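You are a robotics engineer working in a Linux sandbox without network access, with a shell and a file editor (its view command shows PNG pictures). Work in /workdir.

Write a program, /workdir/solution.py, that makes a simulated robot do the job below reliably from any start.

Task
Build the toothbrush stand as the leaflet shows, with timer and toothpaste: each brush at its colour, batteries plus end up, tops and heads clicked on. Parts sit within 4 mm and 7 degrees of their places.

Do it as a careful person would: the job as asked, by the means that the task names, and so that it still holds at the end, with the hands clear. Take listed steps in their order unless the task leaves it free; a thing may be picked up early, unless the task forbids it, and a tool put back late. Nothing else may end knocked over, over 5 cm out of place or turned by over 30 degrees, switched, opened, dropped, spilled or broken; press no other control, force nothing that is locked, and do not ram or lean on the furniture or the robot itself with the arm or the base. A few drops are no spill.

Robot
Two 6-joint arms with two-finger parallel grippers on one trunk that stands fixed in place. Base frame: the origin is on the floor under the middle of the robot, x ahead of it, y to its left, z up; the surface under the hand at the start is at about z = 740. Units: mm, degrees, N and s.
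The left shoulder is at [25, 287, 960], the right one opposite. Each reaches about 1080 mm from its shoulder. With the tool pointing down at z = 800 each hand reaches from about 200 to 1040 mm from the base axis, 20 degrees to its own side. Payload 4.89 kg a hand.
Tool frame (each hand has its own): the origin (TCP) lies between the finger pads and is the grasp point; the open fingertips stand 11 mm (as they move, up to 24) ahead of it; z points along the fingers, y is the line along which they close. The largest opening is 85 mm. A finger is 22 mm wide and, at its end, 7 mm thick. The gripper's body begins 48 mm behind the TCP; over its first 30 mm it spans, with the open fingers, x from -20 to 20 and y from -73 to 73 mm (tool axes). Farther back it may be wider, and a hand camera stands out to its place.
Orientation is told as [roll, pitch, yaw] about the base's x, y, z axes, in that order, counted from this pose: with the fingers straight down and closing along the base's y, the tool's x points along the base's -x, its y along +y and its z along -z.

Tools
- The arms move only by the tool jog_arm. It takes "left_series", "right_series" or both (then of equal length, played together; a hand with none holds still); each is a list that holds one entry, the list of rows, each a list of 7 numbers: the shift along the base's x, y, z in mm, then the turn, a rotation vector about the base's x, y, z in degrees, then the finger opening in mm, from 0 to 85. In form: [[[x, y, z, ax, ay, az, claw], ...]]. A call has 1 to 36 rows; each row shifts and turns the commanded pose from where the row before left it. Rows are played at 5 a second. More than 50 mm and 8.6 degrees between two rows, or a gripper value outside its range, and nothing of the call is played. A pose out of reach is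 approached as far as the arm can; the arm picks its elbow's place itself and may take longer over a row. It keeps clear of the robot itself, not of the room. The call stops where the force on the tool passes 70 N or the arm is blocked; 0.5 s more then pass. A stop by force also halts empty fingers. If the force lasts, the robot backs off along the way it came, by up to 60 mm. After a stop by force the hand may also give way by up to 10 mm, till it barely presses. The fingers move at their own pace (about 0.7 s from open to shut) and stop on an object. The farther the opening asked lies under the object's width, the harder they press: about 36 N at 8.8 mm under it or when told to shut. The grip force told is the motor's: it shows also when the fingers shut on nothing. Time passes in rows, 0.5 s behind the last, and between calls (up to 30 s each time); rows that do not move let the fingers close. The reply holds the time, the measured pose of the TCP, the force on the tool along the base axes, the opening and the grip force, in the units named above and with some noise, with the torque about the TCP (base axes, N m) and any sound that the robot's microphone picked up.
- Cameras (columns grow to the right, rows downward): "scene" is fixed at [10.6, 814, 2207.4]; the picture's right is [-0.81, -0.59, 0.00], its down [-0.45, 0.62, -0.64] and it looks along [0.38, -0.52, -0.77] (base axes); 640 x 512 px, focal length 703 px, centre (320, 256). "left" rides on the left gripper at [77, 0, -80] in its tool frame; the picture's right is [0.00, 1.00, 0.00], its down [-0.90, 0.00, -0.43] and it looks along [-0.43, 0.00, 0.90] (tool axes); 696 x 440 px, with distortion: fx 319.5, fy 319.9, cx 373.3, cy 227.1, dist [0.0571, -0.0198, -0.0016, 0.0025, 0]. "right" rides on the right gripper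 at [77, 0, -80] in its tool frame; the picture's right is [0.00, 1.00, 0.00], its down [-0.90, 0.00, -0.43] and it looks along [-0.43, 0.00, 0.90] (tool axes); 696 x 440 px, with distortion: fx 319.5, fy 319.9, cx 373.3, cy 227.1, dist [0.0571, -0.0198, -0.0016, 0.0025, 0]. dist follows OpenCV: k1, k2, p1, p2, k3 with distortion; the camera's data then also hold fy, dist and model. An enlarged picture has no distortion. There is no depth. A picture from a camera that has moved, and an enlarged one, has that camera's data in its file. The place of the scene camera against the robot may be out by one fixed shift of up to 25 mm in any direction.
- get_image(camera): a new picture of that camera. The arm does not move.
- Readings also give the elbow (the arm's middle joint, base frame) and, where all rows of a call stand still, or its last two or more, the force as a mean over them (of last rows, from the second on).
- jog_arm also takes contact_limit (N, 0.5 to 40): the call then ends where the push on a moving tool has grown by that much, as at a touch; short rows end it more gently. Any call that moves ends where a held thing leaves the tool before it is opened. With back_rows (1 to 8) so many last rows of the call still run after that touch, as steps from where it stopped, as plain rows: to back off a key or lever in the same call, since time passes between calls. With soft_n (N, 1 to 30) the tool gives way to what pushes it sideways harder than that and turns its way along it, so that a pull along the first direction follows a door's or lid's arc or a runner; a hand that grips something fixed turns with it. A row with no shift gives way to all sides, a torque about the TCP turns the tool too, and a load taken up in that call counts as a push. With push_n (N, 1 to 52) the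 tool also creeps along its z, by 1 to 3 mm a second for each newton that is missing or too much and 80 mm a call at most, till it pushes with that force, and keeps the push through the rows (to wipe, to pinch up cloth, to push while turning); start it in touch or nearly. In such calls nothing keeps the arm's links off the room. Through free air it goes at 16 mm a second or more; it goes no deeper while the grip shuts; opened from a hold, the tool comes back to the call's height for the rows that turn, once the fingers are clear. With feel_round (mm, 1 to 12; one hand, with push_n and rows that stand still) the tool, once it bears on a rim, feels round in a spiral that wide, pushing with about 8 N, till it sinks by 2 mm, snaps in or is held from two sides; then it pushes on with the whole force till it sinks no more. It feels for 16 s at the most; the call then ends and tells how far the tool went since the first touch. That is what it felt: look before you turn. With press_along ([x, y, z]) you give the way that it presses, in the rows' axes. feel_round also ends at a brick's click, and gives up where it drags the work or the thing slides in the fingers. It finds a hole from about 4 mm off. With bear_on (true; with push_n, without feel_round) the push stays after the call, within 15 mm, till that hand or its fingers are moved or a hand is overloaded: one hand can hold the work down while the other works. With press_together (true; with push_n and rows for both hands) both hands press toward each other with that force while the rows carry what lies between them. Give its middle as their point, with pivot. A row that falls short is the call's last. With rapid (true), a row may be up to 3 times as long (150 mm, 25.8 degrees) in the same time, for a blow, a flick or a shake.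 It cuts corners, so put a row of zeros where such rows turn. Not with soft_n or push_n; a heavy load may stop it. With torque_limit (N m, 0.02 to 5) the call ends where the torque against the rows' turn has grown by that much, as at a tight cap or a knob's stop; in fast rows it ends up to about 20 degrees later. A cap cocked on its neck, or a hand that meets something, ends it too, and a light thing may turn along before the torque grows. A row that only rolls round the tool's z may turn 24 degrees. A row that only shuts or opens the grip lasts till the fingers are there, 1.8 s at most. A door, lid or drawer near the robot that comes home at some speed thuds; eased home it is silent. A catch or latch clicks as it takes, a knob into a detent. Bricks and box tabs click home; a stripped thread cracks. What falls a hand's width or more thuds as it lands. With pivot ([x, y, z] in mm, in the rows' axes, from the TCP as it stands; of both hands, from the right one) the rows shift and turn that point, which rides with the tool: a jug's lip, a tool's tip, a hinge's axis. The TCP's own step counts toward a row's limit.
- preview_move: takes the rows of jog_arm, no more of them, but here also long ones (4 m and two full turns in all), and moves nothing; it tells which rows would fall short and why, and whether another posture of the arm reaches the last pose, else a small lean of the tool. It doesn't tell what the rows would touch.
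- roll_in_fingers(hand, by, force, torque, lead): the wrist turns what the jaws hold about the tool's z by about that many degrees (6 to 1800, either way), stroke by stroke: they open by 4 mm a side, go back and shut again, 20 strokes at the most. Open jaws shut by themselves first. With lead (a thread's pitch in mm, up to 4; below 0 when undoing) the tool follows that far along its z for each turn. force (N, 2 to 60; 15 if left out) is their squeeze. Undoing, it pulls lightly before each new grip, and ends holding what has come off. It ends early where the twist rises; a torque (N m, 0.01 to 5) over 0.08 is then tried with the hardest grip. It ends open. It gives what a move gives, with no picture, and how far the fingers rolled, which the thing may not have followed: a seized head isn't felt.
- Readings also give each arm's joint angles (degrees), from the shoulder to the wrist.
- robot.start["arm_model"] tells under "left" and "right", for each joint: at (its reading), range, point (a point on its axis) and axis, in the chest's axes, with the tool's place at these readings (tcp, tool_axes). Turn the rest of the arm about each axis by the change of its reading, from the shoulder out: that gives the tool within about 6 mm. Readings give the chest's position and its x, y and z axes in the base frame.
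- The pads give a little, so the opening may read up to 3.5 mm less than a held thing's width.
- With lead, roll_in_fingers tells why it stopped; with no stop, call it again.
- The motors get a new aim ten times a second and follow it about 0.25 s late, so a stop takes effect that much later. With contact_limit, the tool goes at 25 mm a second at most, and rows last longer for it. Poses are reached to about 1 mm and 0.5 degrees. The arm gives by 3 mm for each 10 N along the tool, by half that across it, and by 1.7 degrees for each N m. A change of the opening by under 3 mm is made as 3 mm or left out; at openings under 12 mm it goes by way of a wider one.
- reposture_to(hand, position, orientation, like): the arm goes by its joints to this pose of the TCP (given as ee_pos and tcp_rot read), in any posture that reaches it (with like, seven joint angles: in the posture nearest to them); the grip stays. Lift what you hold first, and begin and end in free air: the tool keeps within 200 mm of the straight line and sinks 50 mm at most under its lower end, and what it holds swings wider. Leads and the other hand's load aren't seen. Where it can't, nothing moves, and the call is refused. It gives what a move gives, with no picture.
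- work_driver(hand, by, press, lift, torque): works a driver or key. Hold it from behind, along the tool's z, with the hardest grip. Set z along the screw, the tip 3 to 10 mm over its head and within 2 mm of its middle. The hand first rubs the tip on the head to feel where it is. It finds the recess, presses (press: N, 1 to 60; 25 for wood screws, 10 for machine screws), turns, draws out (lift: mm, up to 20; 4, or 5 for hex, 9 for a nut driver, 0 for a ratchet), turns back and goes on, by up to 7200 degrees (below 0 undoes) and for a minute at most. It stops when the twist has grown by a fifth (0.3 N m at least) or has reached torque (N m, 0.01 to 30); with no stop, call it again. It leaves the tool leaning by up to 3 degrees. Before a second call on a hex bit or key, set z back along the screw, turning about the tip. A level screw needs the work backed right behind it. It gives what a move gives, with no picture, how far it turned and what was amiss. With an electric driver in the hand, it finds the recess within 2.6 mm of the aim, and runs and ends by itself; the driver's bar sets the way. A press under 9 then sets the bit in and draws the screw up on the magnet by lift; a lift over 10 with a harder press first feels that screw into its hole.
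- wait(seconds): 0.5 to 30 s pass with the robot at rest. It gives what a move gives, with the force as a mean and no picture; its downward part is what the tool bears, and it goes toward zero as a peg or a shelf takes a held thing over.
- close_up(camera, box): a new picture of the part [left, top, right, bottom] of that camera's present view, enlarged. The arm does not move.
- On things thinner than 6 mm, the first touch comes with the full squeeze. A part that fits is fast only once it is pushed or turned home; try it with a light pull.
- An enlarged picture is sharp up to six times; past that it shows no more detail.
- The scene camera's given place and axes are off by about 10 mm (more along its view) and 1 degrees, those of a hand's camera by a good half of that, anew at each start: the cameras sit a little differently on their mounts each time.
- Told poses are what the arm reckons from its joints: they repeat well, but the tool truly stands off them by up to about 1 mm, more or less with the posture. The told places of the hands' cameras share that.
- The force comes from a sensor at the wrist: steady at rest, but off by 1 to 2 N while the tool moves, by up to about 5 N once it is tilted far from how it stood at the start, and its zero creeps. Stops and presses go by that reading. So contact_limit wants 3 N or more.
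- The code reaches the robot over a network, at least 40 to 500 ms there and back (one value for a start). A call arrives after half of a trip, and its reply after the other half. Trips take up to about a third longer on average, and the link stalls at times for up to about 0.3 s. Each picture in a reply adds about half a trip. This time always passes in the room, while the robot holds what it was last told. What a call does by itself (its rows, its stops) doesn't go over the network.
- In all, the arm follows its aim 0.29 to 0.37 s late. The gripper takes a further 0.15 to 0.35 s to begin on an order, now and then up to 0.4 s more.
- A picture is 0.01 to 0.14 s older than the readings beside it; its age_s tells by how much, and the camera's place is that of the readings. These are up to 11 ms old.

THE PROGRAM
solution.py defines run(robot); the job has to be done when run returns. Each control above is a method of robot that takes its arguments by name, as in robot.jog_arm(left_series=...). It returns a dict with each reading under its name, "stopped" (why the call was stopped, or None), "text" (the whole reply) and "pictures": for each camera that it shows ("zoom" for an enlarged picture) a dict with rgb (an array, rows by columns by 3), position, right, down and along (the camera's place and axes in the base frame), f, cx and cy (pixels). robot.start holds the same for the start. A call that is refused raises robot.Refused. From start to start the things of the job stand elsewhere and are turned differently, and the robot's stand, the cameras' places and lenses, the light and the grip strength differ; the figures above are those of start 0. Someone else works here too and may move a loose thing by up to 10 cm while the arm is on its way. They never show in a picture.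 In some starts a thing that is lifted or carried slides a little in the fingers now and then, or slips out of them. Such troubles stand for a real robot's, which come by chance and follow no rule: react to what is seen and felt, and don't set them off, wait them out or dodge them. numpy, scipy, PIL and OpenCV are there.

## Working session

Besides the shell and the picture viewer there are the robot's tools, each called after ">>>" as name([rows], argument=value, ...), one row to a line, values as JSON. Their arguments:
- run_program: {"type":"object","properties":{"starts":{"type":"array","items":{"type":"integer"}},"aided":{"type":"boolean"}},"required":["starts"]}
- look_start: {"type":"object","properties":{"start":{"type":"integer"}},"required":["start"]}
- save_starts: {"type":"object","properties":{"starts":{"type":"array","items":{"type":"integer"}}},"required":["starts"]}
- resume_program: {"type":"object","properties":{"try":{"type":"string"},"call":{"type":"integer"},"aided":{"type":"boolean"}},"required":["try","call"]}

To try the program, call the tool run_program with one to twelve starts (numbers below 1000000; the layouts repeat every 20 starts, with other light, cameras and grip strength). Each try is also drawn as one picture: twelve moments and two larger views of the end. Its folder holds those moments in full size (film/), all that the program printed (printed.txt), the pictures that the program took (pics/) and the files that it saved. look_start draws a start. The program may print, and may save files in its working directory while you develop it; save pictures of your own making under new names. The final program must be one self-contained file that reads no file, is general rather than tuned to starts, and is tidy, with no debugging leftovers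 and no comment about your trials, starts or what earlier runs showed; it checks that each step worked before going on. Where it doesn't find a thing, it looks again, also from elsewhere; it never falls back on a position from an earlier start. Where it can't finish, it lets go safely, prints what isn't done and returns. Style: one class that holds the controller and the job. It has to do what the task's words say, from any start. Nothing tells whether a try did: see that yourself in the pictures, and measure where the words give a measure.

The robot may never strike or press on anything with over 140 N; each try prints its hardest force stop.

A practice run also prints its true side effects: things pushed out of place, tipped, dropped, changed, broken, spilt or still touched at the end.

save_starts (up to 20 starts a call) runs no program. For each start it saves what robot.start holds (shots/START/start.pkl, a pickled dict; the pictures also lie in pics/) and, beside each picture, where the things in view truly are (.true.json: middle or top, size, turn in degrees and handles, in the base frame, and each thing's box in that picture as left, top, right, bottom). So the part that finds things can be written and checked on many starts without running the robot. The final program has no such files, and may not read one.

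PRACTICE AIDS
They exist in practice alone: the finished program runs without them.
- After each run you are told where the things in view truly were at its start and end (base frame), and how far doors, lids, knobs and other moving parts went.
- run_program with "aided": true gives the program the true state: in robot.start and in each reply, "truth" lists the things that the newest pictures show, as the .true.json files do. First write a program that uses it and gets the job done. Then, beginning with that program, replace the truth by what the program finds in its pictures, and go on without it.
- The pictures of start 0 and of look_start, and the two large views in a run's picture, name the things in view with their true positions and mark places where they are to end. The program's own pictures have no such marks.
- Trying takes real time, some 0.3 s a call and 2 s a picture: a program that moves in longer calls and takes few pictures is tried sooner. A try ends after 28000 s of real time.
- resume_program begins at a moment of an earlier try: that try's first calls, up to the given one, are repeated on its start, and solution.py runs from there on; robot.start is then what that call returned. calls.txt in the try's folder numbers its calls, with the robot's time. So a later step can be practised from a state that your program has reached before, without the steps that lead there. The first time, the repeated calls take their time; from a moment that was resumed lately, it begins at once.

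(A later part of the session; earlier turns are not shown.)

```bash
cd /workdir; cat dev/p3_control.py
```

```text
# ---------------------------------------------------------------- the job

class Trouble(Exception):
    """A step did not work out."""


class NoWay(Trouble):
    """A move was not begun, because the arm would not get there."""


class DeadEnd(Exception):
    """The job cannot go on."""


class StandBuilder:
    """Builds the stand step by step. One hand works at a time, while the other is parked."""

    def __init__(self, robot):
        self.robot, self.readings = robot, dict(robot.start)
        self.arms = robot.start["arm_model"]
        self.chest = shift(*robot.start["chest position"])
        self.chest[:3, :3] = np.array(robot.start["chest axes"]).T
        self.cameras = {hand: SimpleNamespace(mount=mount_pose(np.zeros(6)), grey=np.full(3, 130.0)) for hand in HANDS}
        self.hand = "right"
        self.command, self.angles, self.opening = self.tool(), tool_angles(self.tool()), OPEN
        self.held, self.grip, self.width, self.clicked = None, None, None, False
        self.table_outline, self.fixtures, self.decoys, self.scenery = None, np.empty((0, 3)), [], []
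        self.stand = new_thing("stand")
        self.liner = new_thing("liner", host=self.stand, seat=shift(z=6))
        barrels = [new_thing("barrel", colour, self.liner, shift(SLOTS[colour], 0, 4)) for colour in COLOURS]
        batteries = [new_thing("battery", "purple", barrel, shift(z=20)) for barrel in barrels]
        tops = [new_thing("top", barrel.colour, barrel, shift(z=50)) for barrel in barrels]
        heads = [new_thing("head", top.colour, top, shift(z=65)) for top in tops]
        extras = [new_thing("timer", "orange", self.stand, shift(-143, 0, 6)),
                  new_thing("paste", "teal", self.stand, shift(143, 0, 6))]
        self.parts = [self.liner, *barrels, *batteries, *tops, *heads, *extras]

    # ------------------------------------------------------------ the working arm

    def use(self, hand):
        """Makes this the working hand, after parking the other."""
        if hand != self.hand:
            self.travel(PARKED[self.hand])
            self.hand = hand
            self.command, self.angles, self.opening = self.tool(), tool_angles(self.tool()), OPEN

    def tool(self):
        pose = shift(*self.readings[f"{self.hand}_ee_pos"])
        pose[:3, :3] = Rotation.from_euler("xyz", self.readings[f"{self.hand}_tcp_rot"], degrees=True).as_matrix()
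        return pose @ TOOL_DOWN

    def height(self):
        return self.tool()[2, 3]

    def gap(self):
        return self.readings[f"{self.hand}_opening"]

    def follow(self, poses, **options):
        """Leads the tool through the poses, a row each; gives why it was stopped, or None."""
        for first in range(0, len(poses), 36):
            path = [self.command, *poses[first:first + 36]]
            rows = [[*map(float, difference(after, before)), float(self.opening)]
                    for before, after in zip(path, path[1:])]
            reply = self.robot.jog_arm(**{f"{self.hand}_series": [rows]}, **options)
            self.command = path[-1]
            self.take_readings(reply)
            if reply["stopped"]:
                return reply["stopped"]
        return None

    def take_readings(self, reply):
        """Notes a reply, and notices a click or a held part that has gone."""
        self.readings.update(reply)
        self.clicked |= bool(re.search("heard.*(snap|click)", reply["text"]))
        if reply["stopped"]:
            self.command = self.tool()
        if self.held and self.gap() < self.opening + 0.2 * (self.width - self.opening):
            self.held.pose, self.held = self.tool() @ self.grip, None
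            raise Trouble("it slipped out of the fingers")

    def run_through(self, poses):
        """Moves through free air along the poses and makes sure that the tool has arrived."""
        stopped = self.follow(poses)
        miss = difference(self.tool(), poses[-1])
        if stopped or np.abs(miss).max() > 5:
            self.command = self.tool()
            raise Trouble(f"the {self.hand} arm did not arrive: {stopped or 'out of reach'}")
        self.command = advance(self.command, 0.3 * miss)

    def rise(self, way):
        self.run_through(straight(self.command, shift(z=way) @ self.command))

    def settle(self, goal, tolerance):
        """Goes to a pose exactly; joints stick over short ways, so each new try takes a short run-up."""
        if np.abs(difference(goal, self.tool())).max() > 2:
            self.travel(np.r_[goal[:3, 3], self.angles + wrap(tool_angles(goal) - self.angles)], goal)
        for _ in range(5):
            miss = difference(goal, self.tool())
            if np.hypot(*miss[:2]) < tolerance and (self.held is not self.liner or abs(miss[5]) < 0.15):
                return
            self.run_through([advance(goal, share * RUN_UP) for share in (0.6, 1, 0.4, 0)])

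    def feel_down(self, heights, force):
        """Lowers the tool through these heights, a row each; tells whether it met this force first."""
        poses = [shift(z=z - self.command[2, 3]) @ self.command for z in heights]
        return bool(self.follow(poses, contact_limit=force))

    def set_opening(self, opening):
        self.opening = min(opening, OPEN)
        self.follow([self.command])

    # ------------------------------------------------------------ keeping clear

    def things(self, *left_out):
        """The things whose places are known, but for those left out and the one in the hand."""
        return [thing for thing in [self.stand, *self.parts]
                if thing.pose is not None and all(thing is not other for other in (self.held, *left_out))]

    def obstacles(self, *left_out):
        return np.vstack([self.fixtures, *map(cloud, self.things(*left_out))])

    def arm_at(self, hand, joints):
        """The joints' points and axes and the tool's pose at these joint readings."""
        arm, pose, points, axes = self.arms[hand], self.chest, [], []
        for point, axis, change in zip(np.array(arm["point"]), np.array(arm["axis"]), joints - arm["at"]):
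            points.append(apply(pose, point))
            axes.append(pose[:3, :3] @ axis)
            pose = pose @ shift(*point) @ turn(*axis * change) @ shift(*-point)
        tool = shift(*arm["tcp"])
        tool[:3, :3] = np.array(arm["tool_axes"]).T
        return np.array(points), np.array(axes), pose @ tool

    def arm_fits(self, hand, aim, obstacles):
        """Whether the arm reaches an aim, with its forearm and wrist clear of the table and the obstacles."""
        joints = np.array(self.arms[hand]["at"], float)
        home = self.arm_at(hand, joints)[2]
        start = np.r_[home[:3, 3], tool_angles(home)]
        for share in (0.2, 0.4, 0.6, 0.8, 1, 1, 1, 1):
            points, axes, pose = self.arm_at(hand, joints)
            miss = difference(tool_pose(start + share * (aim - start)), pose)
            slopes = np.c_[np.radians(np.cross(axes, pose[:3, 3] - points)), axes].T
            joints += np.clip(np.linalg.lstsq(slopes, miss, rcond=1e-4)[0], -60, 60)
        low, high = np.array(self.arms[hand]["range"]).T
        if np.abs(miss).max() > 1 or np.any((low < high) & (np.minimum(joints - low, high - joints) < JOINT_MARGINS)):
            return False
        spots = np.vstack([np.linspace(points[3], points[4], 6), points[5:]])
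        gaps = np.linalg.norm(obstacles - spots[:, None], axis=-1).min(1, initial=np.inf)
        return bool(np.all(np.minimum(gaps, spots[:, 2] - TABLE) > ARM_RADII))

    def choose_aim(self, hand, aims, opening, obstacles, sight=None):
        """Of the aims that the arm reaches, the roomiest, with its room; sight is a point to keep in view."""
        rated, boxes = [], hand_boxes(opening)
        for aim in aims:
            pose, near = tool_pose(aim), nearby(obstacles, aim[:3])
            over_table = apply(pose, corners(boxes[6:]))[:, 2].min() - TABLE
            room = min(box_gap(boxes, apply(inverse(pose), near)), over_table, ROOMY)
            view = 0 if sight is None else line_gap(sight, apply(pose, CAMERA_PLACE), near[near[:, 2] > sight[2]])
            for yaw in (wrap(aim[3]), wrap(aim[3]) - np.copysign(360, wrap(aim[3]))):
                rated.append((room + 0.1 * min(view, 30) - 0.004 * abs(yaw), room, np.r_[aim[:3], yaw, aim[4]]))
        for _, room, aim in sorted(rated, key=lambda entry: -entry[0]):
            above = np.r_[aim[:2], max(aim[2] + 40, TABLE + 200), aim[3:]]
            if room > 0 and self.arm_fits(hand, aim, obstacles) and self.arm_fits(hand, above, obstacles):
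                return room, aim
        return 0.0, None

    def room_at(self, aims):
        """The least room that the hand and its load have at any of these aims."""
        boxes, obstacles = hand_boxes(self.opening), self.obstacles()
        if self.held:
            load = apply(self.grip, self.held.model.cloud)
            boxes = np.vstack([hand_boxes(self.width), [[load.min(0), load.max(0)]]])
        return min(min(box_gap(boxes, apply(inverse(tool_pose(aim)), nearby(obstacles, aim[:3]))),
                       apply(tool_pose(aim), corners(boxes))[:, 2].min() - TABLE) for aim in aims)

    def travel(self, aim, end=None):
        """Rises as far as need be, crosses over, and sinks to the aim, or to an exact pose near it."""
        start = np.r_[self.command[:3, 3], self.angles]
        count = int((np.abs(aim - start) / [30, 30, np.inf, 10, 10]).max()) + 2
        way = np.linspace(start, aim, count)
        for floor in np.arange(way[:, 2].min(), 1160.0, 15.0):
            way[:, 2] = np.maximum(way[:, 2], floor)
            if self.room_at(way) > (25 if count > 2 else 5):
                break
        if not all(self.arm_fits(self.hand, step, self.obstacles()) for step in way[:0:-3]):
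            raise NoWay(f"the {self.hand} arm has no clear way")
        pace = np.diff(way, axis=0) * (count - 1)
        rows = max(np.linalg.norm(pace[:, :3], axis=1).max() / ROW_SHIFT, np.hypot(*pace[0, 3:]) / ROW_TURN)
        poses = straight(self.command, tool_pose(way[0]))
        poses += map(tool_pose, interp1d(np.linspace(0, 1, count), way, axis=0)(eased(rows)))
        poses += straight(poses[-1], tool_pose(aim) if end is None else end)
        try:
            self.run_through(poses)
        finally:
            reached = way[np.argmin(np.linalg.norm(way[:, :2] - self.tool()[:2, 3], axis=1)
                                    + np.abs(wrap(way[:, 3] - tool_angles(self.tool())[0]))), 3:]
            self.angles = reached + wrap(tool_angles(self.tool()) - reached)

    # ------------------------------------------------------------ looking

    def look(self, points=None):
        """A picture from the hand at rest; given points, a close-up around them."""
        self.take_readings(self.robot.wait(seconds=0.5))
        lens, camera = self.robot.start["pictures"][self.hand], self.cameras[self.hand]
        size = np.array(lens["rgb"].shape[1::-1], float)
        box = np.r_[0, 0, size]
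        if points is not None:
            pixels = project(make_view(lens, self.tool(), OPEN, camera), points)
            half = size / 2 * np.clip((np.ptp(pixels, axis=0) / size).max() + 0.12, 0.25, 1.0)
            centre = np.clip((pixels.min(0) + pixels.max(0)) / 2, half, size - half)
            box = np.r_[centre - half, centre + half]
        picture = self.robot.close_up(camera=self.hand, box=box.tolist())["pictures"]["zoom"]
        return make_view(picture, self.tool(), self.gap(), camera)

    def look_at(self, point, distance, angles, points=None):
        """A list with a picture of a point from the roomiest of these yaws and tilts; empty if none will do."""
        aims = [np.r_[point - apply(tool_pose([0, 0, 0, *pair]), CAMERA_PLACE + distance * CAMERA_AXES[:, 2]), pair]
                for pair in angles]
        self.opening = self.opening if self.held else OPEN
        aim = self.choose_aim(self.hand, [aim for aim in aims if self.room_at([aim]) > ROOMY], OPEN, self.obstacles())[1]
        if aim is None:
            return []
        try:
            self.travel(aim)
        except NoWay:
            return []
        return [self.look(points)]

    def look_around(self, place, distance, points=None):
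        """Pictures of a place from up to three sides."""
        if not self.held:
            self.use(self.hands_for(place)[0])
        sides = [[(0, -25), (45, -25), (-45, -25)], [(-70, 0), (-100, 0), (-40, 0), (110, -50)],
                 [(70, 0), (100, 0), (40, 0), (-110, -50)]]
        return [view for angles in sides
                for view in self.look_at(place, distance, angles, points)
                or self.look_at(place, distance + 100, angles, points)]

    def scan(self, offset):
        """Pictures of the whole table from high up."""
        views = []
        for hand in HANDS:
            self.use(hand)
            self.opening = OPEN
            for x, y in SURVEY[hand]:
                self.travel(np.array([x + offset, y + offset, TABLE + 325, 0.0, -10.0]))
                views.append(self.look())
        return views

    def calibrate_camera(self, far_views):
        """Measures how the hand's camera sits on its mount, by pictures of the stand from several sides."""
        far_views = [view for view in far_views if view.camera is self.cameras[self.hand]]
        for turned in (0, 15, -15):
            views = [view for along, distance, yaw, tilt in CALIBRATION
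                     for view in self.look_at(apply(self.stand.pose, [along, 0, 26]), distance, [(yaw + turned, tilt)])]
            score, pose = search_stand(views[-2:])
            if score > 0.5:
                self.stand.pose = pose
                if calibrate(views + far_views, self.stand) > 0.6:
                    return
            far_views = []
        raise Trouble(f"the {self.hand} camera could not be calibrated on the stand")
```

```bash
cd /workdir; cat dev/p4_job.py
```

```text
    # ------------------------------------------------------------ finding things

    def survey(self):
        """Finds the stand, calibrates both cameras on it, and then finds everything else."""
        for offset in SCAN_OFFSETS:
            views = self.scan(offset)
            for camera in self.cameras.values():
                camera.grey = table_grey([view for view in views if view.camera is camera])
            score, self.stand.pose = search_stand(views)
            if score > 0.6:
                break
        else:
            raise DeadEnd("the stand was not found")
        self.map_room(views)
        self.calibrate_camera(views)
        close_views = self.look_at_rack(views)
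        self.use("left")
        self.calibrate_camera(views)
        self.map_room(views)
        self.search(views + close_views, self.parts, tumbled=False)
        if all(part.pose is not None for part in self.parts):
            self.scenery = views

    def map_room(self, views):
        """Finds the table's outline and what must be left alone: the leaflet, the boards and the book."""
        self.table_outline = search_table(views)
        foot = search_leaflet(views, [self.stand, moved(self.liner, search_liner(views)[1])])[1]
        leaflet = apply(foot, grid(np.linspace(0, 300, 21), np.linspace(-220, 220, 31)) @ LEAFLET_AXES)
        boards, books = (search_patches(views, colour, self.table_outline) for colour in ("wood", "red"))
        self.fixtures = np.vstack([leaflet, *boards, *books])
        margin = grid([-12, 12], [-12, 12], [-18, 4])
        self.decoys = [leaflet] + [(book[:, None] + margin).reshape(-1, 3) for book in books]

    def look_at_rack(self, views):
        """Close pictures of the heads, whose colours are too small to tell from high up."""
        rack = search_rack(views, self.table_outline)
        square = wrap(2 * (bearing(rack[:3, 0]) + 90)) / 2
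        self.use(self.hands_for(rack[:3, 3])[0])
        extent = apply(rack, grid([-85, 85], [-20, 20], [0, 75]))
        return [view for side in (-20, 20) for view in
                self.look_at(apply(rack, [0, 0, 25]), 265, [(square + side, 10), (square + side / 2, 0)], extent)]

    def hands_for(self, place):
        """Both hands, the one on that side first."""
        return HANDS if place[1] > self.stand.pose[1, 3] - 60 else HANDS[::-1]

    def search(self, views, wanted, tumbled=True):
        """Looks for these parts in the pictures, once all that known things explain is taken out."""
        erase(views, COLOURS, apply(self.stand.pose, grid([-92, 92], [-42, -22], [5, 26])))
        for decoy in self.decoys:
            erase(views, HUES, decoy)
        for part in wanted:
            part.pose = None
        for thing in self.things():
            explain(views, thing)
        for part in wanted:
            score, pose = search_liner(views) if part is self.liner else search_part(
                views, part, self.things(), rest_poses(part.kind, tumbled), self.table_outline, self.scenery, tumbled)
            if score > FOUND:
                part.pose = pose
                explain(views, part)

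    def seek(self, part):
        """Looks for a part that is not where it was: around that place first, then over the whole table."""
        if part.pose is not None:
            place = np.r_[middle(part)[:2], TABLE + 20]
            views = self.look_around(place, 340)
            doubted = {index: other.pose for index, other in enumerate(self.parts)
                       if other is not part and other is not self.liner and not other.fitted
                       and other.pose is not None and np.linalg.norm(middle(other) - place) < 180
                       and judge(views, moved(other, other.pose), self.things(other, part)) < FOUND}
            self.search(views, [other for index, other in enumerate(self.parts) if other is part or index in doubted])
            for index, pose in doubted.items():
                if self.parts[index].pose is None:
                    self.parts[index].pose = pose
        for offset in SCAN_OFFSETS:
            if part.pose is None:
                views = self.scan(offset)
                views += self.look_at_rack(views) if part.kind == "head" else []
                self.search(views, [other for other in self.parts if other.pose is None])
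        if part.pose is None:
            raise DeadEnd(f"{name(part)} was not found")

    def seek_stand(self):
        """Finds the stand anew, and moves with it what has been fitted."""
        views = self.look_around(middle(self.stand), 400)
        score, pose = search_stand(views)
        stand = moved(self.stand, pose)
        if score > 0.5 and fit_edges(views, stand, [3, 3, 0.5, 0.01, 0.01, 1.5], others=self.things(self.stand)) > 0.4:
            change = stand.pose @ inverse(self.stand.pose)
            for thing in [self.stand, *(part for part in self.parts if part.fitted)]:
                thing.pose = change @ thing.pose

    def confirm(self, part):
        """Measures a standing part from close above, and makes sure that it is still about where it was."""
        view, others = self.look(), self.things(part)
        if part is not self.liner:
            climb([view], part, others)
        spread = [2, 2, 0.01, 0.01, 0.01, 0.01 if part.model.is_round else 4]
        for reach in (5.0 if part is self.liner else 3.0, 2.0):
            share = fit_edges([view], part, spread, others=others, reach=reach)
        if share < 0.45:
            raise Trouble("it is not where it was seen")

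    # ------------------------------------------------------------ picking up

    def take(self, part):
        """Gets a part into a hand, upright and held from above."""
        for _ in range(3):
            if lean(part.pose) > 12:
                self.stand_up(part)
        hand, aim, opening = self.plan_grasp(part)
        self.use(hand)
        self.opening = opening
        self.travel(np.r_[aim[:2], max(TABLE + 155, aim[2] + 70), aim[3:]])
        self.confirm(part)
        hand, aim, opening = self.plan_grasp(part)
        self.use(hand)
        self.grasp(part, aim, opening, part.model.height - part.handling.tips + 8)

    def plan_grasp(self, part):
        """The hand, aim and opening that take a standing part from above, if possible so that it can be fitted."""
        handling, plans = part.handling, []
        place = apply(part.pose, [0, 0, handling.tips + fingertip(handling.width)])
        facing = bearing(part.pose[:3, 0]) + (90 if part.kind == "head" else 0)
        choices = [range(0, 360, 15)] if part.model.is_round else [[facing], [facing + 180]]
        for hand, margin in itertools.product(self.hands_for(place), MARGINS):
            for yaws in choices:
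                room, aim = self.choose_aim(hand, [np.r_[place, yaw, 0.0] for yaw in yaws], handling.width + margin,
                                            self.obstacles(part), middle(part))
                if room > 0.5:
                    there = self.plan_fit(hand, part, inverse(tool_pose(aim)) @ part.pose)
                    merit = min(room, 4) - (10 if there is None else 0.001 * abs(there[3] - aim[3]))
                    plans.append((merit, hand, aim, handling.width + margin))
            if any(plan[0] > 3 for plan in plans):
                break
        if not plans:
            raise Trouble("there is no room to take it")
        return max(plans, key=lambda plan: plan[0])[1:]

    def grasp(self, part, aim, opening, above):
        """Sinks the last way to the aim with care, shuts the fingers and makes sure of the part's width."""
        self.opening = opening
        self.travel(aim + [0, 0, above, 0, 0])
        self.settle(tool_pose(aim + [0, 0, above, 0, 0]), 0.7)
        if fit_edges([self.look()], moved(part, part.pose), [1, 1, 0.5, 0.5, 0.5, 1], others=self.things(part)) < 0.35:
            raise Trouble("it is no longer there")
        if self.feel_down(stairs(aim[2] + above, aim[2], 5.0), 2 * TOUCH):
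            raise Trouble("the fingers met something")
        width = width_between(part, tool_pose(aim))
        self.set_opening(max(0.0, width - part.handling.bite))
        if abs(self.gap() - width) > 3.5:
            message = f"the fingers closed to {self.gap():.0f} mm"
            self.set_opening(opening)
            raise Trouble(message)
        self.held, self.width, self.grip = part, self.gap(), inverse(self.tool()) @ part.pose

    def release(self, margin):
        """Opens the fingers and lifts them clear of the part."""
        part, self.held = self.held, None
        part.pose = self.tool() @ self.grip
        self.set_opening(self.width + margin)
        self.rise(cloud(part)[:, 2].max() + fingertip(self.opening) + 25 - self.height())

    def stand_up(self, part):
        """Takes a toppled part with the hand tilted one way and sets it on its foot with the hand tilted the other.

        Where there is no room for that, it only lays the part down in the open.
        """
        views = self.look_around(middle(part), 240, cloud(part))
        if judge(views, part, self.things(part), free=True) < FOUND:
            raise Trouble("it is not where it was seen")
        for hand, upright in itertools.product(self.hands_for(middle(part)), (True, False)):
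            for aim, opening in self.pinches(hand, part, upright, self.obstacles(part)):
                if self.plan_set_down(hand, part, inverse(tool_pose(aim)) @ part.pose, upright) is not None:
                    self.use(hand)
                    self.grasp(part, aim, opening, 30.0)
                    self.set_down(upright)
                    return
        raise Trouble("there is no room to take it")

    def pinches(self, hand, part, upright, obstacles):
        """Aims and openings with room to pinch a toppled part; if upright, those that allow to stand it up."""
        heading, length = bearing(part.pose[:3, 2]), part.model.height
        ways = [(22, 0, heading + (0 if tilt < 0 else 180), tilt) for tilt in (-45, 45, 35)]
        if not upright:
            ways = [(along, 0, heading + side, tilt) for tilt in (0, -20, -40)
                    for along in (22, length / 2, 10, 0.7 * length) for side in (0, 180)]
            ways += [(length / 2, aside, heading + side, 0) for aside in (0, 7, -7) for side in (90, -90) if length < 60]
        for margin, (along, aside, yaw, tilt) in itertools.product(MARGINS[:2 - upright], ways):
            spot = apply(part.pose, [0, 0, along]) - [0, 0, part.model.rows[0, 1] - 2.5]
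            spot[2] = max(spot[2], TABLE + 2.5)
            width = part.handling.width
            for _ in range(2):
                corner = [11 * np.sign(tilt) + aside, 0, fingertip(width)]
                aim = np.r_[spot - apply(tool_pose([0, 0, 0, yaw, tilt]), corner), yaw, tilt]
                width = width_between(part, tool_pose(aim))
            room, aim = self.choose_aim(hand, [aim], width + margin, obstacles)
            if room > (5 if upright else 1):
                yield aim, width + margin

    def plan_set_down(self, hand, part, grip, upright):
        """The aim that stands or lays a part, held with this grip, on a free spot near its last place, or None."""
        obstacles, last = self.obstacles(part), middle(part)
        spots = [np.r_[last[:2] + step, TABLE] for step in grid(*[np.arange(-300.0, 301, 25)] * 2)]
        spots = np.array([spot for spot in spots if within(self.table_outline, spot, 70.0)])
        space = np.array([np.linalg.norm(obstacles[:, :2] - spot[:2], axis=1).min() for spot in spots])
        wanted = part.model.rows[:, 1].max() + (60 if upright else 120)
        merit = np.minimum(space, wanted) - 0.15 * np.linalg.norm(spots - last, axis=1)
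        rest = (turn(y=-lean(part.pose)) @ turn(z=-bearing(part.pose[:3, 2])) @ shift(*-part.pose[:3, 3]) @ part.pose)
        rest = rest if upright else shift(z=part.model.rows[0, 1]) @ turn(y=90 + DROOPS.get(part.kind, 0)) @ rest
        for spot in spots[np.argsort(-merit)[:45:3]]:
            rests = [moved(part, shift(*spot) @ turn(z=yaw) @ rest) for yaw in range(0, 360, 30)]
            poses = [trial.pose @ inverse(grip) for trial in rests if box_free(trial, obstacles)
                     and (upright or any(self.pinches(hand, trial, True, obstacles)))]
            room, aim = self.choose_aim(hand, [np.r_[pose[:3, 3], tool_angles(pose)] for pose in poses],
                                        width_between(part, part.pose @ inverse(grip)) + MARGINS[0], obstacles)
            if room > 8:
                return aim
        return None

    def set_down(self, upright):
        """Stands or lays the held part on a free spot of the table and lets go."""
        part = self.held
        part.pose = self.tool() @ self.grip
        aim = self.plan_set_down(self.hand, part, self.grip, upright)
        if aim is None:
            raise Trouble("there is no room to set it down")
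        self.travel(aim + [0, 0, 50 if upright else 25, 0, 0])
        if upright and self.measure_grip(self.look(apply(self.tool() @ self.grip, part.model.cloud))):
            pose = self.tool() @ self.grip
            self.settle(self.tool_for(shift(*pose[:2, 3], TABLE + 10) @ turn(z=bearing(pose[:3, 0]))), 3.0)
        self.feel_down(stairs(self.height(), aim[2] - 15, 1.5), TOUCH)
        self.release(MARGINS[0])
        if upright:
            part.pose = shift(*part.pose[:2, 3], TABLE) @ turn(z=bearing(part.pose[:3, 0]))

    # ------------------------------------------------------------ fitting

    def goal(self, part):
        """Where a part belongs, upright, by where its host was last seen."""
        entry = apply(part.host.pose @ part.seat, [0, 0, part.handling.depth])
        return shift(*entry) @ shift(z=-part.handling.depth) @ turn(z=bearing(self.stand.pose[:3, 0]))

    def tool_for(self, goal):
        """The tool's pose, as near as may be to its present one, that holds the part at a goal."""
        return max((goal @ turn(z=spin) @ inverse(self.grip) for spin in spins(self.held, 1)),
                   key=lambda pose: np.sum(pose[:3, :3] * self.tool()[:3, :3]))

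    def plan_fit(self, hand, part, grip):
        """The roomiest aim at which a hand with this grip can let go of a part in its place, or None."""
        handling, goal = part.handling, self.goal(part)
        poses = [shift(z=handling.drop) @ goal @ turn(z=spin) @ inverse(grip) for spin in spins(part, 15)]
        return self.choose_aim(hand, [np.r_[pose[:3, 3], tool_angles(pose)] for pose in poses], handling.width + 10,
                               self.obstacles(part, part.host), apply(goal, [0, 0, handling.depth + 5]))[1]

    def measure_grip(self, view):
        """Measures how the held part sits in the fingers, where it may have slid; tells whether it is seen."""
        part, tool, results = self.held, self.tool(), []
        spin, expected, pads = 0.01 if part.model.is_round else 1.0, tool @ self.grip, tool @ shift(z=12)
        for slide in (0, 2, 5, 8, 12, 16):
            seen = moved(part, shift(z=-slide) @ expected)
            spread = [2, 1, 2.5, 0.15, 3, spin] if slide else [1.5, 1, 0.5, 0.15, 1, spin]
            share = fit_edges([view], seen, spread, pads, reach=4.0 if slide else 3.0)
            colours = 0.0 if part is self.liner else likeness([view], seen, np.zeros((1, 3)))[0]
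            results.append((share + 0.5 * colours - (0.05 + 0.003 * slide) * bool(slide), share, seen.pose))
        _, share, pose = max(results, key=lambda result: result[0])
        if lean(pose @ inverse(expected)) < 2:
            pose = advance(expected, difference(pose, expected) * [1, 1, 1, 0, 0, 1])
        if share > 0.4:
            self.grip = inverse(tool) @ pose
        return share > 0.4

    def measure_both(self, part):
        """Holds the part over its place, and measures it and its host in one picture."""
        handling, host = part.handling, part.host
        aim = self.plan_fit(self.hand, part, self.grip)
        if aim is None:
            raise Trouble("there is no room for the hand at its place")
        hovers = [aim + [0, 0, handling.depth - handling.drop + 30 + 0.5 * handling.tips, 0, 0]]
        if part is self.liner:
            hovers = [np.r_[apply(tool_pose(aim), [0, side * (70 + up / 4), -38 - up]), aim[3:]]
                      for up in (0, 40, 80, 120) for side in (1, -1)]
        self.travel(next((hover for hover in hovers if self.room_at([hover]) > 10), hovers[-1]))
        entry = apply(self.goal(part), circle(handling.depth, 24)[:, :3])
        below_fingers = apply(self.tool() @ self.grip, part.model.cloud[part.model.cloud[:, 2] < handling.tips])
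        view = self.look(None if host is self.stand else np.vstack([entry, below_fingers]))
        if not self.measure_grip(view):
            raise Trouble("it is not seen in the fingers")
        seen = moved(host, host.pose)
        spread = [1.5, 1.5, 0.01, 0.01, 0.01, 0.01] if host.model.is_round else [1.5, 1.5, 0.3, 0.01, 0.01, 0.7]
        if fit_edges([view], seen, spread, others=[moved(part, self.tool() @ self.grip), *self.things(host)]) < 0.45:
            self.seek_stand()
            raise Trouble("its place is not where it was seen")
        host.pose = seen.pose

    def insert(self, part):
        """Lowers the held part into its place by touch, and pushes on where it is tight or has to click."""
        handling, seated = part.handling, self.tool_for(self.goal(part))
        rim, end = seated[2, 3] + handling.depth, seated[2, 3] + handling.drop
        self.settle(shift(z=handling.depth + 5) @ seated, 0.4)
        self.clicked = False
        self.feel_down(stairs(rim + 5, rim - 4, 1.0) + stairs(rim - 4, end + 6, 1.5 if handling.clicks else 5.0)
                       + stairs(end + 6, end - (0 if handling.drop else 3), 1.5), 2 * TOUCH)
        if self.height() > rim - 3.5:
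            raise Trouble("it met the rim")
        if handling.clicks:
            self.feel_down(stairs(self.height(), end - 25, 2.0), FIRM)
        elif self.height() > end + 2.5:
            self.feel_down(stairs(self.height(), end - 10, 1.0), 3 * TOUCH)
        reached = self.height()
        if reached > self.command[2, 3] + 4:
            self.follow(straight(self.command, self.tool()))
        if reached > end + 3.5 and not self.clicked:
            raise Trouble("it did not go in")

    def press_home(self, part):
        """Feels with the fingertips how deep a part sits, and presses it if it is too high or has to click."""
        opening, level = (6.0, 65.0) if part.kind == "top" else (0.0, part.model.height)
        place = apply(self.goal(part), [0, 0, level + fingertip(opening)])
        aim = self.choose_aim(self.hand, [np.r_[place, self.angles[0] + yaw, 0.0] for yaw in range(0, 360, 30)],
                              opening, self.obstacles(part, part.host))[1]
        if aim is None:
            raise Trouble("there is no room to press it home")
        self.opening = opening
        self.settle(tool_pose(aim + [0, 0, 25, 0, 0]), 1.0)
        touched = self.feel_down(stairs(place[2] + 25, place[2] + 10, 4.0) + stairs(place[2] + 10, place[2] - 6, 1.5), TOUCH)
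        if touched and (part.handling.clicks or self.height() > place[2] + 2):
            self.follow([self.command] * 12, push_n=50)
        miss = self.height() - place[2]
        self.follow(straight(self.command, shift(z=55) @ self.command))
        self.command = self.tool()
        if not touched or abs(miss) > 3.5:
            raise Trouble("it does not sit in its place")

    def is_in_place(self, views, part):
        """Whether the pictures show a part in its place; if so, its pose is measured there."""
        seen = moved(part, self.goal(part))
        spread = [1, 1, 0.01, 0.01, 0.01, 0.01 if part.model.is_round else 2]
        share = fit_edges(views, seen, spread, others=self.things(part))
        miss = difference(seen.pose, self.goal(part))
        if share < 0.45 or np.linalg.norm(miss[:3]) > 3.5 or abs(miss[5]) > 6:
            return False
        part.pose = seen.pose
        return True

    def fit(self, part):
        """Puts the held part in its place, lets go, and checks that it is there."""
        self.measure_both(part)
        self.insert(part)
        self.release(10.0)
        if part.handling.drop or (part.handling.clicks and not self.clicked):
            self.press_home(part)
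        if not self.is_in_place([self.look(None if part is self.liner else cloud(part))], part):
            raise Trouble("it is not seen in its place")

    def has_landed_in_place(self, part):
        """Whether a part that got away near its place is in that place after all; it is then pressed home."""
        placed = moved(part, self.goal(part))
        if part.pose is None or np.linalg.norm((middle(part) - middle(placed))[:2]) > 30:
            return False
        if not self.is_in_place(self.look_around(middle(placed), 300, cloud(placed)), part):
            return False
        if part.handling.drop or part.handling.clicks:
            self.press_home(part)
        return True

    # ------------------------------------------------------------ the whole job

    def place(self, part):
        """Brings a part to its place, trying anew after each trouble."""
        tries_in_hand = 0
        for attempt in range(ATTEMPTS):
            try:
                if tries_in_hand == 2 and self.held or self.held and lean(self.grip) < 160:
                    self.set_down(lean(self.tool() @ self.grip) < 45)
                if not self.held:
                    if attempt and self.has_landed_in_place(part):
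                        break
                    if attempt or part.pose is None:
                        self.seek(part)
                    tries_in_hand = 0
                    self.take(part)
                tries_in_hand += 1
                self.fit(part)
                break
            except Trouble as trouble:
                print(f"{name(part)}: {trouble}")
                self.back_off()
        else:
            raise DeadEnd(f"{name(part)} could not be fitted")
        part.fitted = True

    def back_off(self):
        """Lifts the hand away from whatever stopped it."""
        with contextlib.suppress(Trouble):
            self.command = self.tool()
            self.rise(min(50.0, max(0.0, TABLE + 280 - self.height())))

    def inspect(self):
        """Looks at the finished stand; marks as not fitted what is not seen in its place."""
        whole = np.vstack([cloud(part) for part in self.parts])
        views = self.look_around(whole.mean(0), 380, whole)
        for part in self.parts:
            if part.kind in ("head", "timer", "paste") and not self.is_in_place(views, part):
                part.fitted = self.has_landed_in_place(part)

    def let_go(self):
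        """Puts down what is still held and takes the hand out of the way."""
        with contextlib.suppress(Trouble, self.robot.Refused):
            if self.held:
                self.set_down(lean(self.tool() @ self.grip) < 45)
        with contextlib.suppress(Trouble, self.robot.Refused):
            self.travel(PARKED[self.hand])

    def build(self):
        try:
            if self.table_outline is None:
                self.survey()
            for _ in range(2):
                for part in self.parts:
                    if not part.fitted:
                        self.place(part)
                self.inspect()
                if all(part.fitted for part in self.parts):
                    break
        except (Trouble, DeadEnd, self.robot.Refused) as trouble:
            print(f"Stopped: {trouble}")
        self.let_go()
        missing = [name(part) for part in self.parts if not part.fitted]
        print(f"Not done: {', '.join(missing)}" if missing else "The stand is complete.")


def run(robot):
    StandBuilder(robot).build()
```

```bash
cd /workdir; cat dev/hooks.py dev/mk.py dev/offb.py dev/t_search.py brief.sh last.sh; cat /tmp/h.py; ls runs | tail -40
```

```text
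# ================= dev hooks (not part of the final program)
import pickle as _pk, time as _tm, base64 as _b64, traceback as _tb, zlib as _zl
np.set_printoptions(precision=2, suppress=True, linewidth=220)
_S = SimpleNamespace(b=None, n=0, calls=0, quiet=False)
_OPT = dict(save_views=True, stop_after=None, state=None, verbose=True)
class _Robot:
    def __init__(s, r): s.r = r; s.start = r.start; s.Refused = r.Refused; s.truth = r.start.get('truth')
    def __getattr__(s, name):
        def call(**kw):
            r = getattr(s.r, name)(**kw); _S.calls += 1
            if r.get('truth'): s.truth = r['truth']
            if name == 'jog_arm' and _OPT['verbose']:
                h = 'left' if 'left_series' in kw else 'right'; rows = np.array(kw[h + '_series'][0])
                opts = {k: v for k, v in kw.items() if not k.endswith('series')}
                known = ('left_', 'right_', 'chest', 'clock', 'left joints', 'right joints', 'stops so far', 'stopped', 'truth')
                extra = ' | '.join(l for l in r['text'].split('\n') if l.strip() and not l.startswith(known))[:200]
                if opts or r['stopped'] or extra or not rows[:, :6].any() or _OPT['verbose'] > 1:
                    print(f"   #{_S.calls} t{r['clock']} {h[0]} n{len(rows)} d{rows[:, :3].sum(0)} {opts or ''} -> {r[h+'_ee_pos']} {r[h+'_tcp_rot']} F{r[h+'_force']} o{r[h+'_opening']}/{r[h+'_gripper_force']}", extra, (r['stopped'] or '')[:95])
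            return r
        return call
def _dump(v): return dict(rgb=v.rgb, f=v.focal, cx=v.centre[0] + .5, cy=v.centre[1] + .5, tcp=v.tool[:3, 3], R=v.tool[:3, :3], opening=v.opening, hand=[h for h in HANDS if _S.b.cameras[h] is v.camera][0])
def _bare(t): return dict(kind=t.kind, colour=t.colour, pose=None if t.pose is None else t.pose.copy())
_fit = fit_edges
def fit_edges(views, thing, spread, pivot=None, others=(), reach=3.0):
    before = _bare(thing); share = _fit(views, thing, spread, pivot, others, reach)
    import sys; who = sys._getframe(1).f_code.co_name
    if who == 'calibrate' or (who == 'judge' and sys._getframe(2).f_code.co_name != 'stand_up') or (who == 'measure_grip' and spread[2] > 1) or (who == 'confirm' and reach > 2) or not views: return share
    v = views[0]; im = np.ascontiguousarray(v.rgb[..., ::-1]).copy()
    for q in project(v, outline(v, thing, others)[0]): cv2.circle(im, tuple(np.round(q * 16).astype(int)), 9, (255, 0, 255), -1, cv2.LINE_AA, 4)
    tag = f"f{_S.n:03d}_{who}_{thing.kind}_{thing.colour}"; _S.n += 1
    cv2.imwrite(tag + '.jpg', im, [1, 92])
    if _OPT['save_views']: _pk.dump(dict(view=_dump(v), mount=v.camera.mount, grey=v.camera.grey, before=before, after=_bare(thing), spread=spread, pivot=pivot, others=[_bare(o) for o in others], reach=reach), open(tag + '.pkl', 'wb'))
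    d = difference(thing.pose, before['pose']); tr = ''
    cand = [t for t in _S.b.robot.truth or [] if thing.kind in t['name'] and (thing.colour not in COLOURS or thing.colour in t['name'])]
    if cand:
        t = min(cand, key=lambda t: np.linalg.norm(middle(thing) - t['centre'])); tr = f"vs truth {middle(thing) - t['centre']} yaw {bearing(thing.pose[:3,0]):.1f}/{t['yaw']} tilt {lean(thing.pose):.1f}/{t['tilt']}"
    print(f"  {tag} share {share:.2f} moved {d} at {thing.pose[:3,3]} {tr}")
    return share
_cal = calibrate
def calibrate(views, stand):
    q = _cal(views, stand); m = difference(views[0].camera.mount, mount_pose(np.zeros(6)))
    print('  calibrate', len(views), 'q %.2f' % q, 'mount', m, 'stand', stand.pose[:3, 3], '%.2f' % bearing(stand.pose[:3, 0])); return q
def _state(b, full=False):
    return dict(cams={h: vars(c) for h, c in b.cameras.items()}, things=[(t.pose, t.fitted) for t in [b.stand, *b.parts]],
                rest={k: v for k, v in vars(b).items() if k not in ('robot', 'readings', 'arms', 'chest', 'cameras', 'stand', 'liner', 'parts', 'held', 'scenery')}, scenery=[_dump(v) for v in b.scenery] if full else [],
                held=[t is b.held for t in b.parts], arms=b.arms, chest=b.chest, pics={h: b.robot.start['pictures'][h] | dict(rgb=np.zeros((440, 696, 0))) for h in HANDS}, calls=_S.calls, n=_S.n, readings={k: v for k, v in b.readings.items() if k.startswith(HANDS + ('chest', 'clock'))})
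def _wrap(name, pre=None, post=None):
    f = getattr(StandBuilder, name)
    def g(s, *a, **k):
        if pre: pre(s, *a, **k)
        r = f(s, *a, **k)
        if post: post(s, r, *a, **k)
        return r
    setattr(StandBuilder, name, g)
def _pre_take(s, part):
    if _OPT['stop_after'] is not None and [p is part for p in s.parts].index(True) > _OPT['stop_after']: raise SystemExit
    print(f"== take {part.kind} {part.colour} call {_S.calls} t {s.readings['clock']} wall {_tm.time() - _S.t0:.0f}")
    _pk.dump(_state(s), open(f'state_{_S.calls}.pkl', 'wb'))
def _pre_search(s, views, wanted, *a, **k):
    if _OPT['save_views']: _pk.dump(dict(views=[_dump(v) for v in views], state=_state(s, True), wanted=[[p is w for p in s.parts].index(True) for w in wanted], truth=s.robot.start.get('truth'), now=s.robot.truth), open(f'search_{_S.calls}.pkl', 'wb'))
def _post_search(s, r, views, wanted, *a, **k):
    print('  found', '; '.join(f"{p.kind[:4]} {(p.colour or '')[:3]} " + ('NONE' if p.pose is None else f"{middle(p)[0]:.0f},{middle(p)[1]:.0f}" + ('L' if lean(p.pose) > 20 else '')) for p in wanted))
def _post_grip(s, r, view):
    print('  grip', r, apply(s.grip, [0, 0, 0]), 'axis', s.grip[:3, 2] * 57.3, 'x', s.grip[:3, 0] * 57.3)
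def _post_insert(s, r, part): print('  INSERT', part.kind, part.colour, 'left %.1f' % (s.height() - s.tool_for(s.goal(part))[2, 3] - part.handling.drop), s.clicked)
_wrap('insert', None, _post_insert)
_wrap('measure_grip', None, _post_grip); _wrap('take', _pre_take); _wrap('search', _pre_search, _post_search)
_place = StandBuilder.place
def _place2(s, part):
    if _OPT.get('only') and [p is part for p in s.parts].index(True) not in _OPT['only']: return True
    return _place(s, part)
StandBuilder.place = _place2
_inspect = StandBuilder.inspect
def _inspect2(s):
    if _OPT.get('only'): raise SystemExit
    _inspect(s)
StandBuilder.inspect = _inspect2
_init = StandBuilder.__init__
def _init2(s, robot):
    st = _OPT['state'] and _pk.loads(_zl.decompress(_b64.b64decode(_OPT['state'])))
    if st: robot.start = {**st['readings'], **robot.start, 'arm_model': st['arms'], 'pictures': {h: p | dict(rgb=np.zeros((440, 696, 3), np.uint8)) for h, p in st['pics'].items()}}
    _init(s, robot); _S.b = s
    if st:
        for h in HANDS: vars(s.cameras[h]).update(st['cams'][h])
        for t, (pose, fitted) in zip([s.stand, *s.parts], st['things']): t.pose, t.fitted = pose, fitted
        vars(s).update(st['rest']); s.held = next((t for t, h in zip(s.parts, st['held']) if h), None); _S.calls, _S.n = st['calls'], st['n']
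StandBuilder.__init__ = _init2
_run = run
def run(robot):
    _S.t0 = _tm.time()
    try: _run(_Robot(robot))
    except SystemExit: print('stopped early')
    except Exception: _tb.print_exc(file=__import__('sys').stdout)
    print('wall', round(_tm.time() - _S.t0), '\n' * 3 + ' ' * 2500)
#!/usr/bin/env python
"""mk.py [final] [stop=N] [state=file] [verbose=N] [views=0]"""
import sys,os,base64,zlib
H=os.path.dirname(os.path.abspath(__file__))
s=''.join(open(f'{H}/{p}.py').read() for p in ('p1_models','p2_vision','p3_control','p4_job'))
if 'final' not in sys.argv:
    s+=open(H+'/hooks.py').read()
    for a in sys.argv[1:]:
        k,v=a.split('=')
        if k=='stop': s+=f"_OPT['stop_after']={v}\n"
        if k=='verbose': s+=f"_OPT['verbose']={v}\n"
        if k=='views': s+=f"_OPT['save_views']={v}\n"
        if k=='state': s+=f"_OPT['state']={base64.b64encode(zlib.compress(open(v,'rb').read()))!r}\n"
        if k=='only': s+=f"_OPT['only']=[{v}]\n"
        if k=='add': s+=open(v).read()
open(H+'/../solution.py','w').write(s); compile(s,'solution.py','exec')
"""offline builder from a saved state: b = builder(statefile or dict)"""
import pickle,glob,json,sys,time,os
H=os.path.dirname(os.path.abspath(__file__))
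exec(''.join(open(f'{H}/{p}.py').read() for p in ('p1_models','p2_vision','p3_control','p4_job')))
np.set_printoptions(precision=2,suppress=True,linewidth=200)
NS=SimpleNamespace
def builder(st):
    if isinstance(st,str): st=pickle.load(open(st,'rb'))
    st['readings']={**st['readings']}
    robot=NS(start={**st['readings'],'arm_model':st['arms'],'pictures':{h:p|dict(rgb=np.zeros((440,696,3),np.uint8)) for h,p in st['pics'].items()}},Refused=KeyError)
    s=StandBuilder(robot)
    for h in HANDS: vars(s.cameras[h]).update(st['cams'][h])
    for t,(pose,fitted) in zip([s.stand,*s.parts],st['things']): t.pose,t.fitted=pose,fitted
    vars(s).update(st['rest']); s.held=next((t for t,h in zip(s.parts,st['held']) if h),None)
    return s
def vw(d,c):
    T=np.eye(4); T[:3,:3]=d['R']; T[:3,3]=d['tcp']; return make_view(d,T,d['opening'],c)
def lsearch(f):
    d=pickle.load(open(f,'rb')); b=builder(d['state']); b.scenery=[vw(v,b.cameras[v['hand']]) for v in d['state'].get('scenery',[])]
    return b,[vw(v,b.cameras[v['hand']]) for v in d['views']],[b.parts[i] for i in d['wanted']],d['truth']
def draw(v,things,z=1,others=()):
    im=cv2.resize(v.rgb[...,::-1],None,fx=z,fy=z,interpolation=cv2.INTER_CUBIC)
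    for t in things:
        if t.pose is None: continue
        for q in project(v,outline(v,t,others)[0]):
            cv2.circle(im,tuple(np.round(((q+.5)*z-.5)*16).astype(int)),10,(255,0,255),-1,cv2.LINE_AA,4)
    return im
def lf(f):
    d=pickle.load(open(f,'rb')); c=NS(mount=d['mount'],grey=d['grey']); v=vw(d['view'],c)
    mk=lambda b: NS(kind=b['kind'],colour=b['colour'],model=MODELS[b['kind']],pose=b['pose'])
    return NS(view=v,before=mk(d['before']),after=mk(d['after']),spread=d['spread'],pivot=d['pivot'],others=[mk(o) for o in d['others']],reach=d['reach'])
"""evaluate the survey search on saved calibrated surveys: t_search.py [close] files..."""
import sys,os
exec(open(os.path.dirname(os.path.abspath(__file__))+'/offb.py').read())
args=[a for a in sys.argv[1:] if a.endswith('pkl')]
if not args:
    args=[sorted(glob.glob(d+'/search_*.pkl'),key=lambda f:int(f.split('_')[-1][:-4]))[0] for d in sorted(glob.glob('/workdir/runs/020_*')+glob.glob('/workdir/runs/019_*')+['/workdir/runs/014_start2','/workdir/runs/009_start7']) if glob.glob(d+'/search_*.pkl')]
if 'odd' in sys.argv: args=args[1::2]
if 'even' in sys.argv: args=args[::2]
_sp=search_part; log=[]
def search_part(*a,**k):
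    r=_sp(*a,**k); log.append((a[1],r[0])); return r
for f in args:
    d=pickle.load(open(f,'rb')); b=builder(d['state'])
    views=[vw(v,b.cameras[v['hand']]) for v in d['views']+(d.get('close',[]) if 'close' in sys.argv else [])]
    t=time.time(); log.clear()
    b.map_room(views); b.search(views,b.parts,False)
    out=[]
    for p in b.parts:
        sc='/'.join('%.2f'%s for q,s in log if q is p)
        cand=[x for x in d['truth'] if p.kind in x['name'] and (p.colour not in COLOURS or p.colour in x['name'])]
        if p.pose is None: e='NONE'
        elif cand:
            x=min(cand,key=lambda x:np.linalg.norm(middle(p)-x['centre'])); e=np.linalg.norm(middle(p)-x['centre'])
            e='' if e<4.5 else '!%.0f'%e
            if p.kind in('head','paste','liner'):
                y=wrap(bearing(p.pose[:3,0])-x['yaw']); y=y if p.kind=='head' else wrap(2*y)/2
                e+='' if abs(y)<8 else '!y%.0f'%y
        else: e=''
        out.append(f"{p.kind[:2]}{(p.colour or ' ')[0]}{sc}{'L' if p.pose is not None and lean(p.pose)>20 else ''}{e}")
    print(f.split('/')[-2],'%.0fs'%(time.time()-t),' '.join(out),flush=True)
#!/bin/bash
# troubles of runs, with the line of the take they belong to
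for d in "$@"; do echo "### $d"; grep -v '^ *$' $d/printed.txt | grep -v '^   #' | grep -v '^  grip' | grep -v '^  f[0-9]' | grep -v '^  calibrate' | awk '/^== take/{t=$0; next} /INSERT/{ins=ins " " substr($2,1,2) $5; next} /found line/{if ($0 ~ /NONE/) print; next} {if(t!=""){print t; t=""} print}  END{print "INS" ins}' | cut -c1-${W:-200}; done
#!/bin/bash
d=${1:-$(ls -d /workdir/runs/* | tail -1)}; echo $d
grep -v '^ *$' $d/printed.txt | sed -e 's/stopped in row \([0-9]*\) ([a-z]* hand): the force on the tool changed by as much.*/TOUCH row \1/' -e "s/{'contact_limit': \([0-9.]*\)}/cl\1/" -e 's/  */ /g' | cut -c1-${W:-200}
exec(open('/workdir/dev/offb.py').read().replace("os.path.dirname(os.path.abspath(__file__))","'/workdir/dev'"))
011_start7
012_start7
013_start7
014_start2
015_start2
016_start2
017_start2
018_start2
018_start6
019_start5
019_start6
020_start100
020_start101
020_start104
020_start109
020_start110
020_start112
020_start113
020_start115
020_start116
020_start117
021_start2
021_start5
022_start5
023_start5
024_start5
025_start101
025_start104
025_start109
025_start113
026_start0
026_start104
026_start19
026_start7
027_start0
027_start104
027_start11
027_start19
027_start3
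027_start8
```

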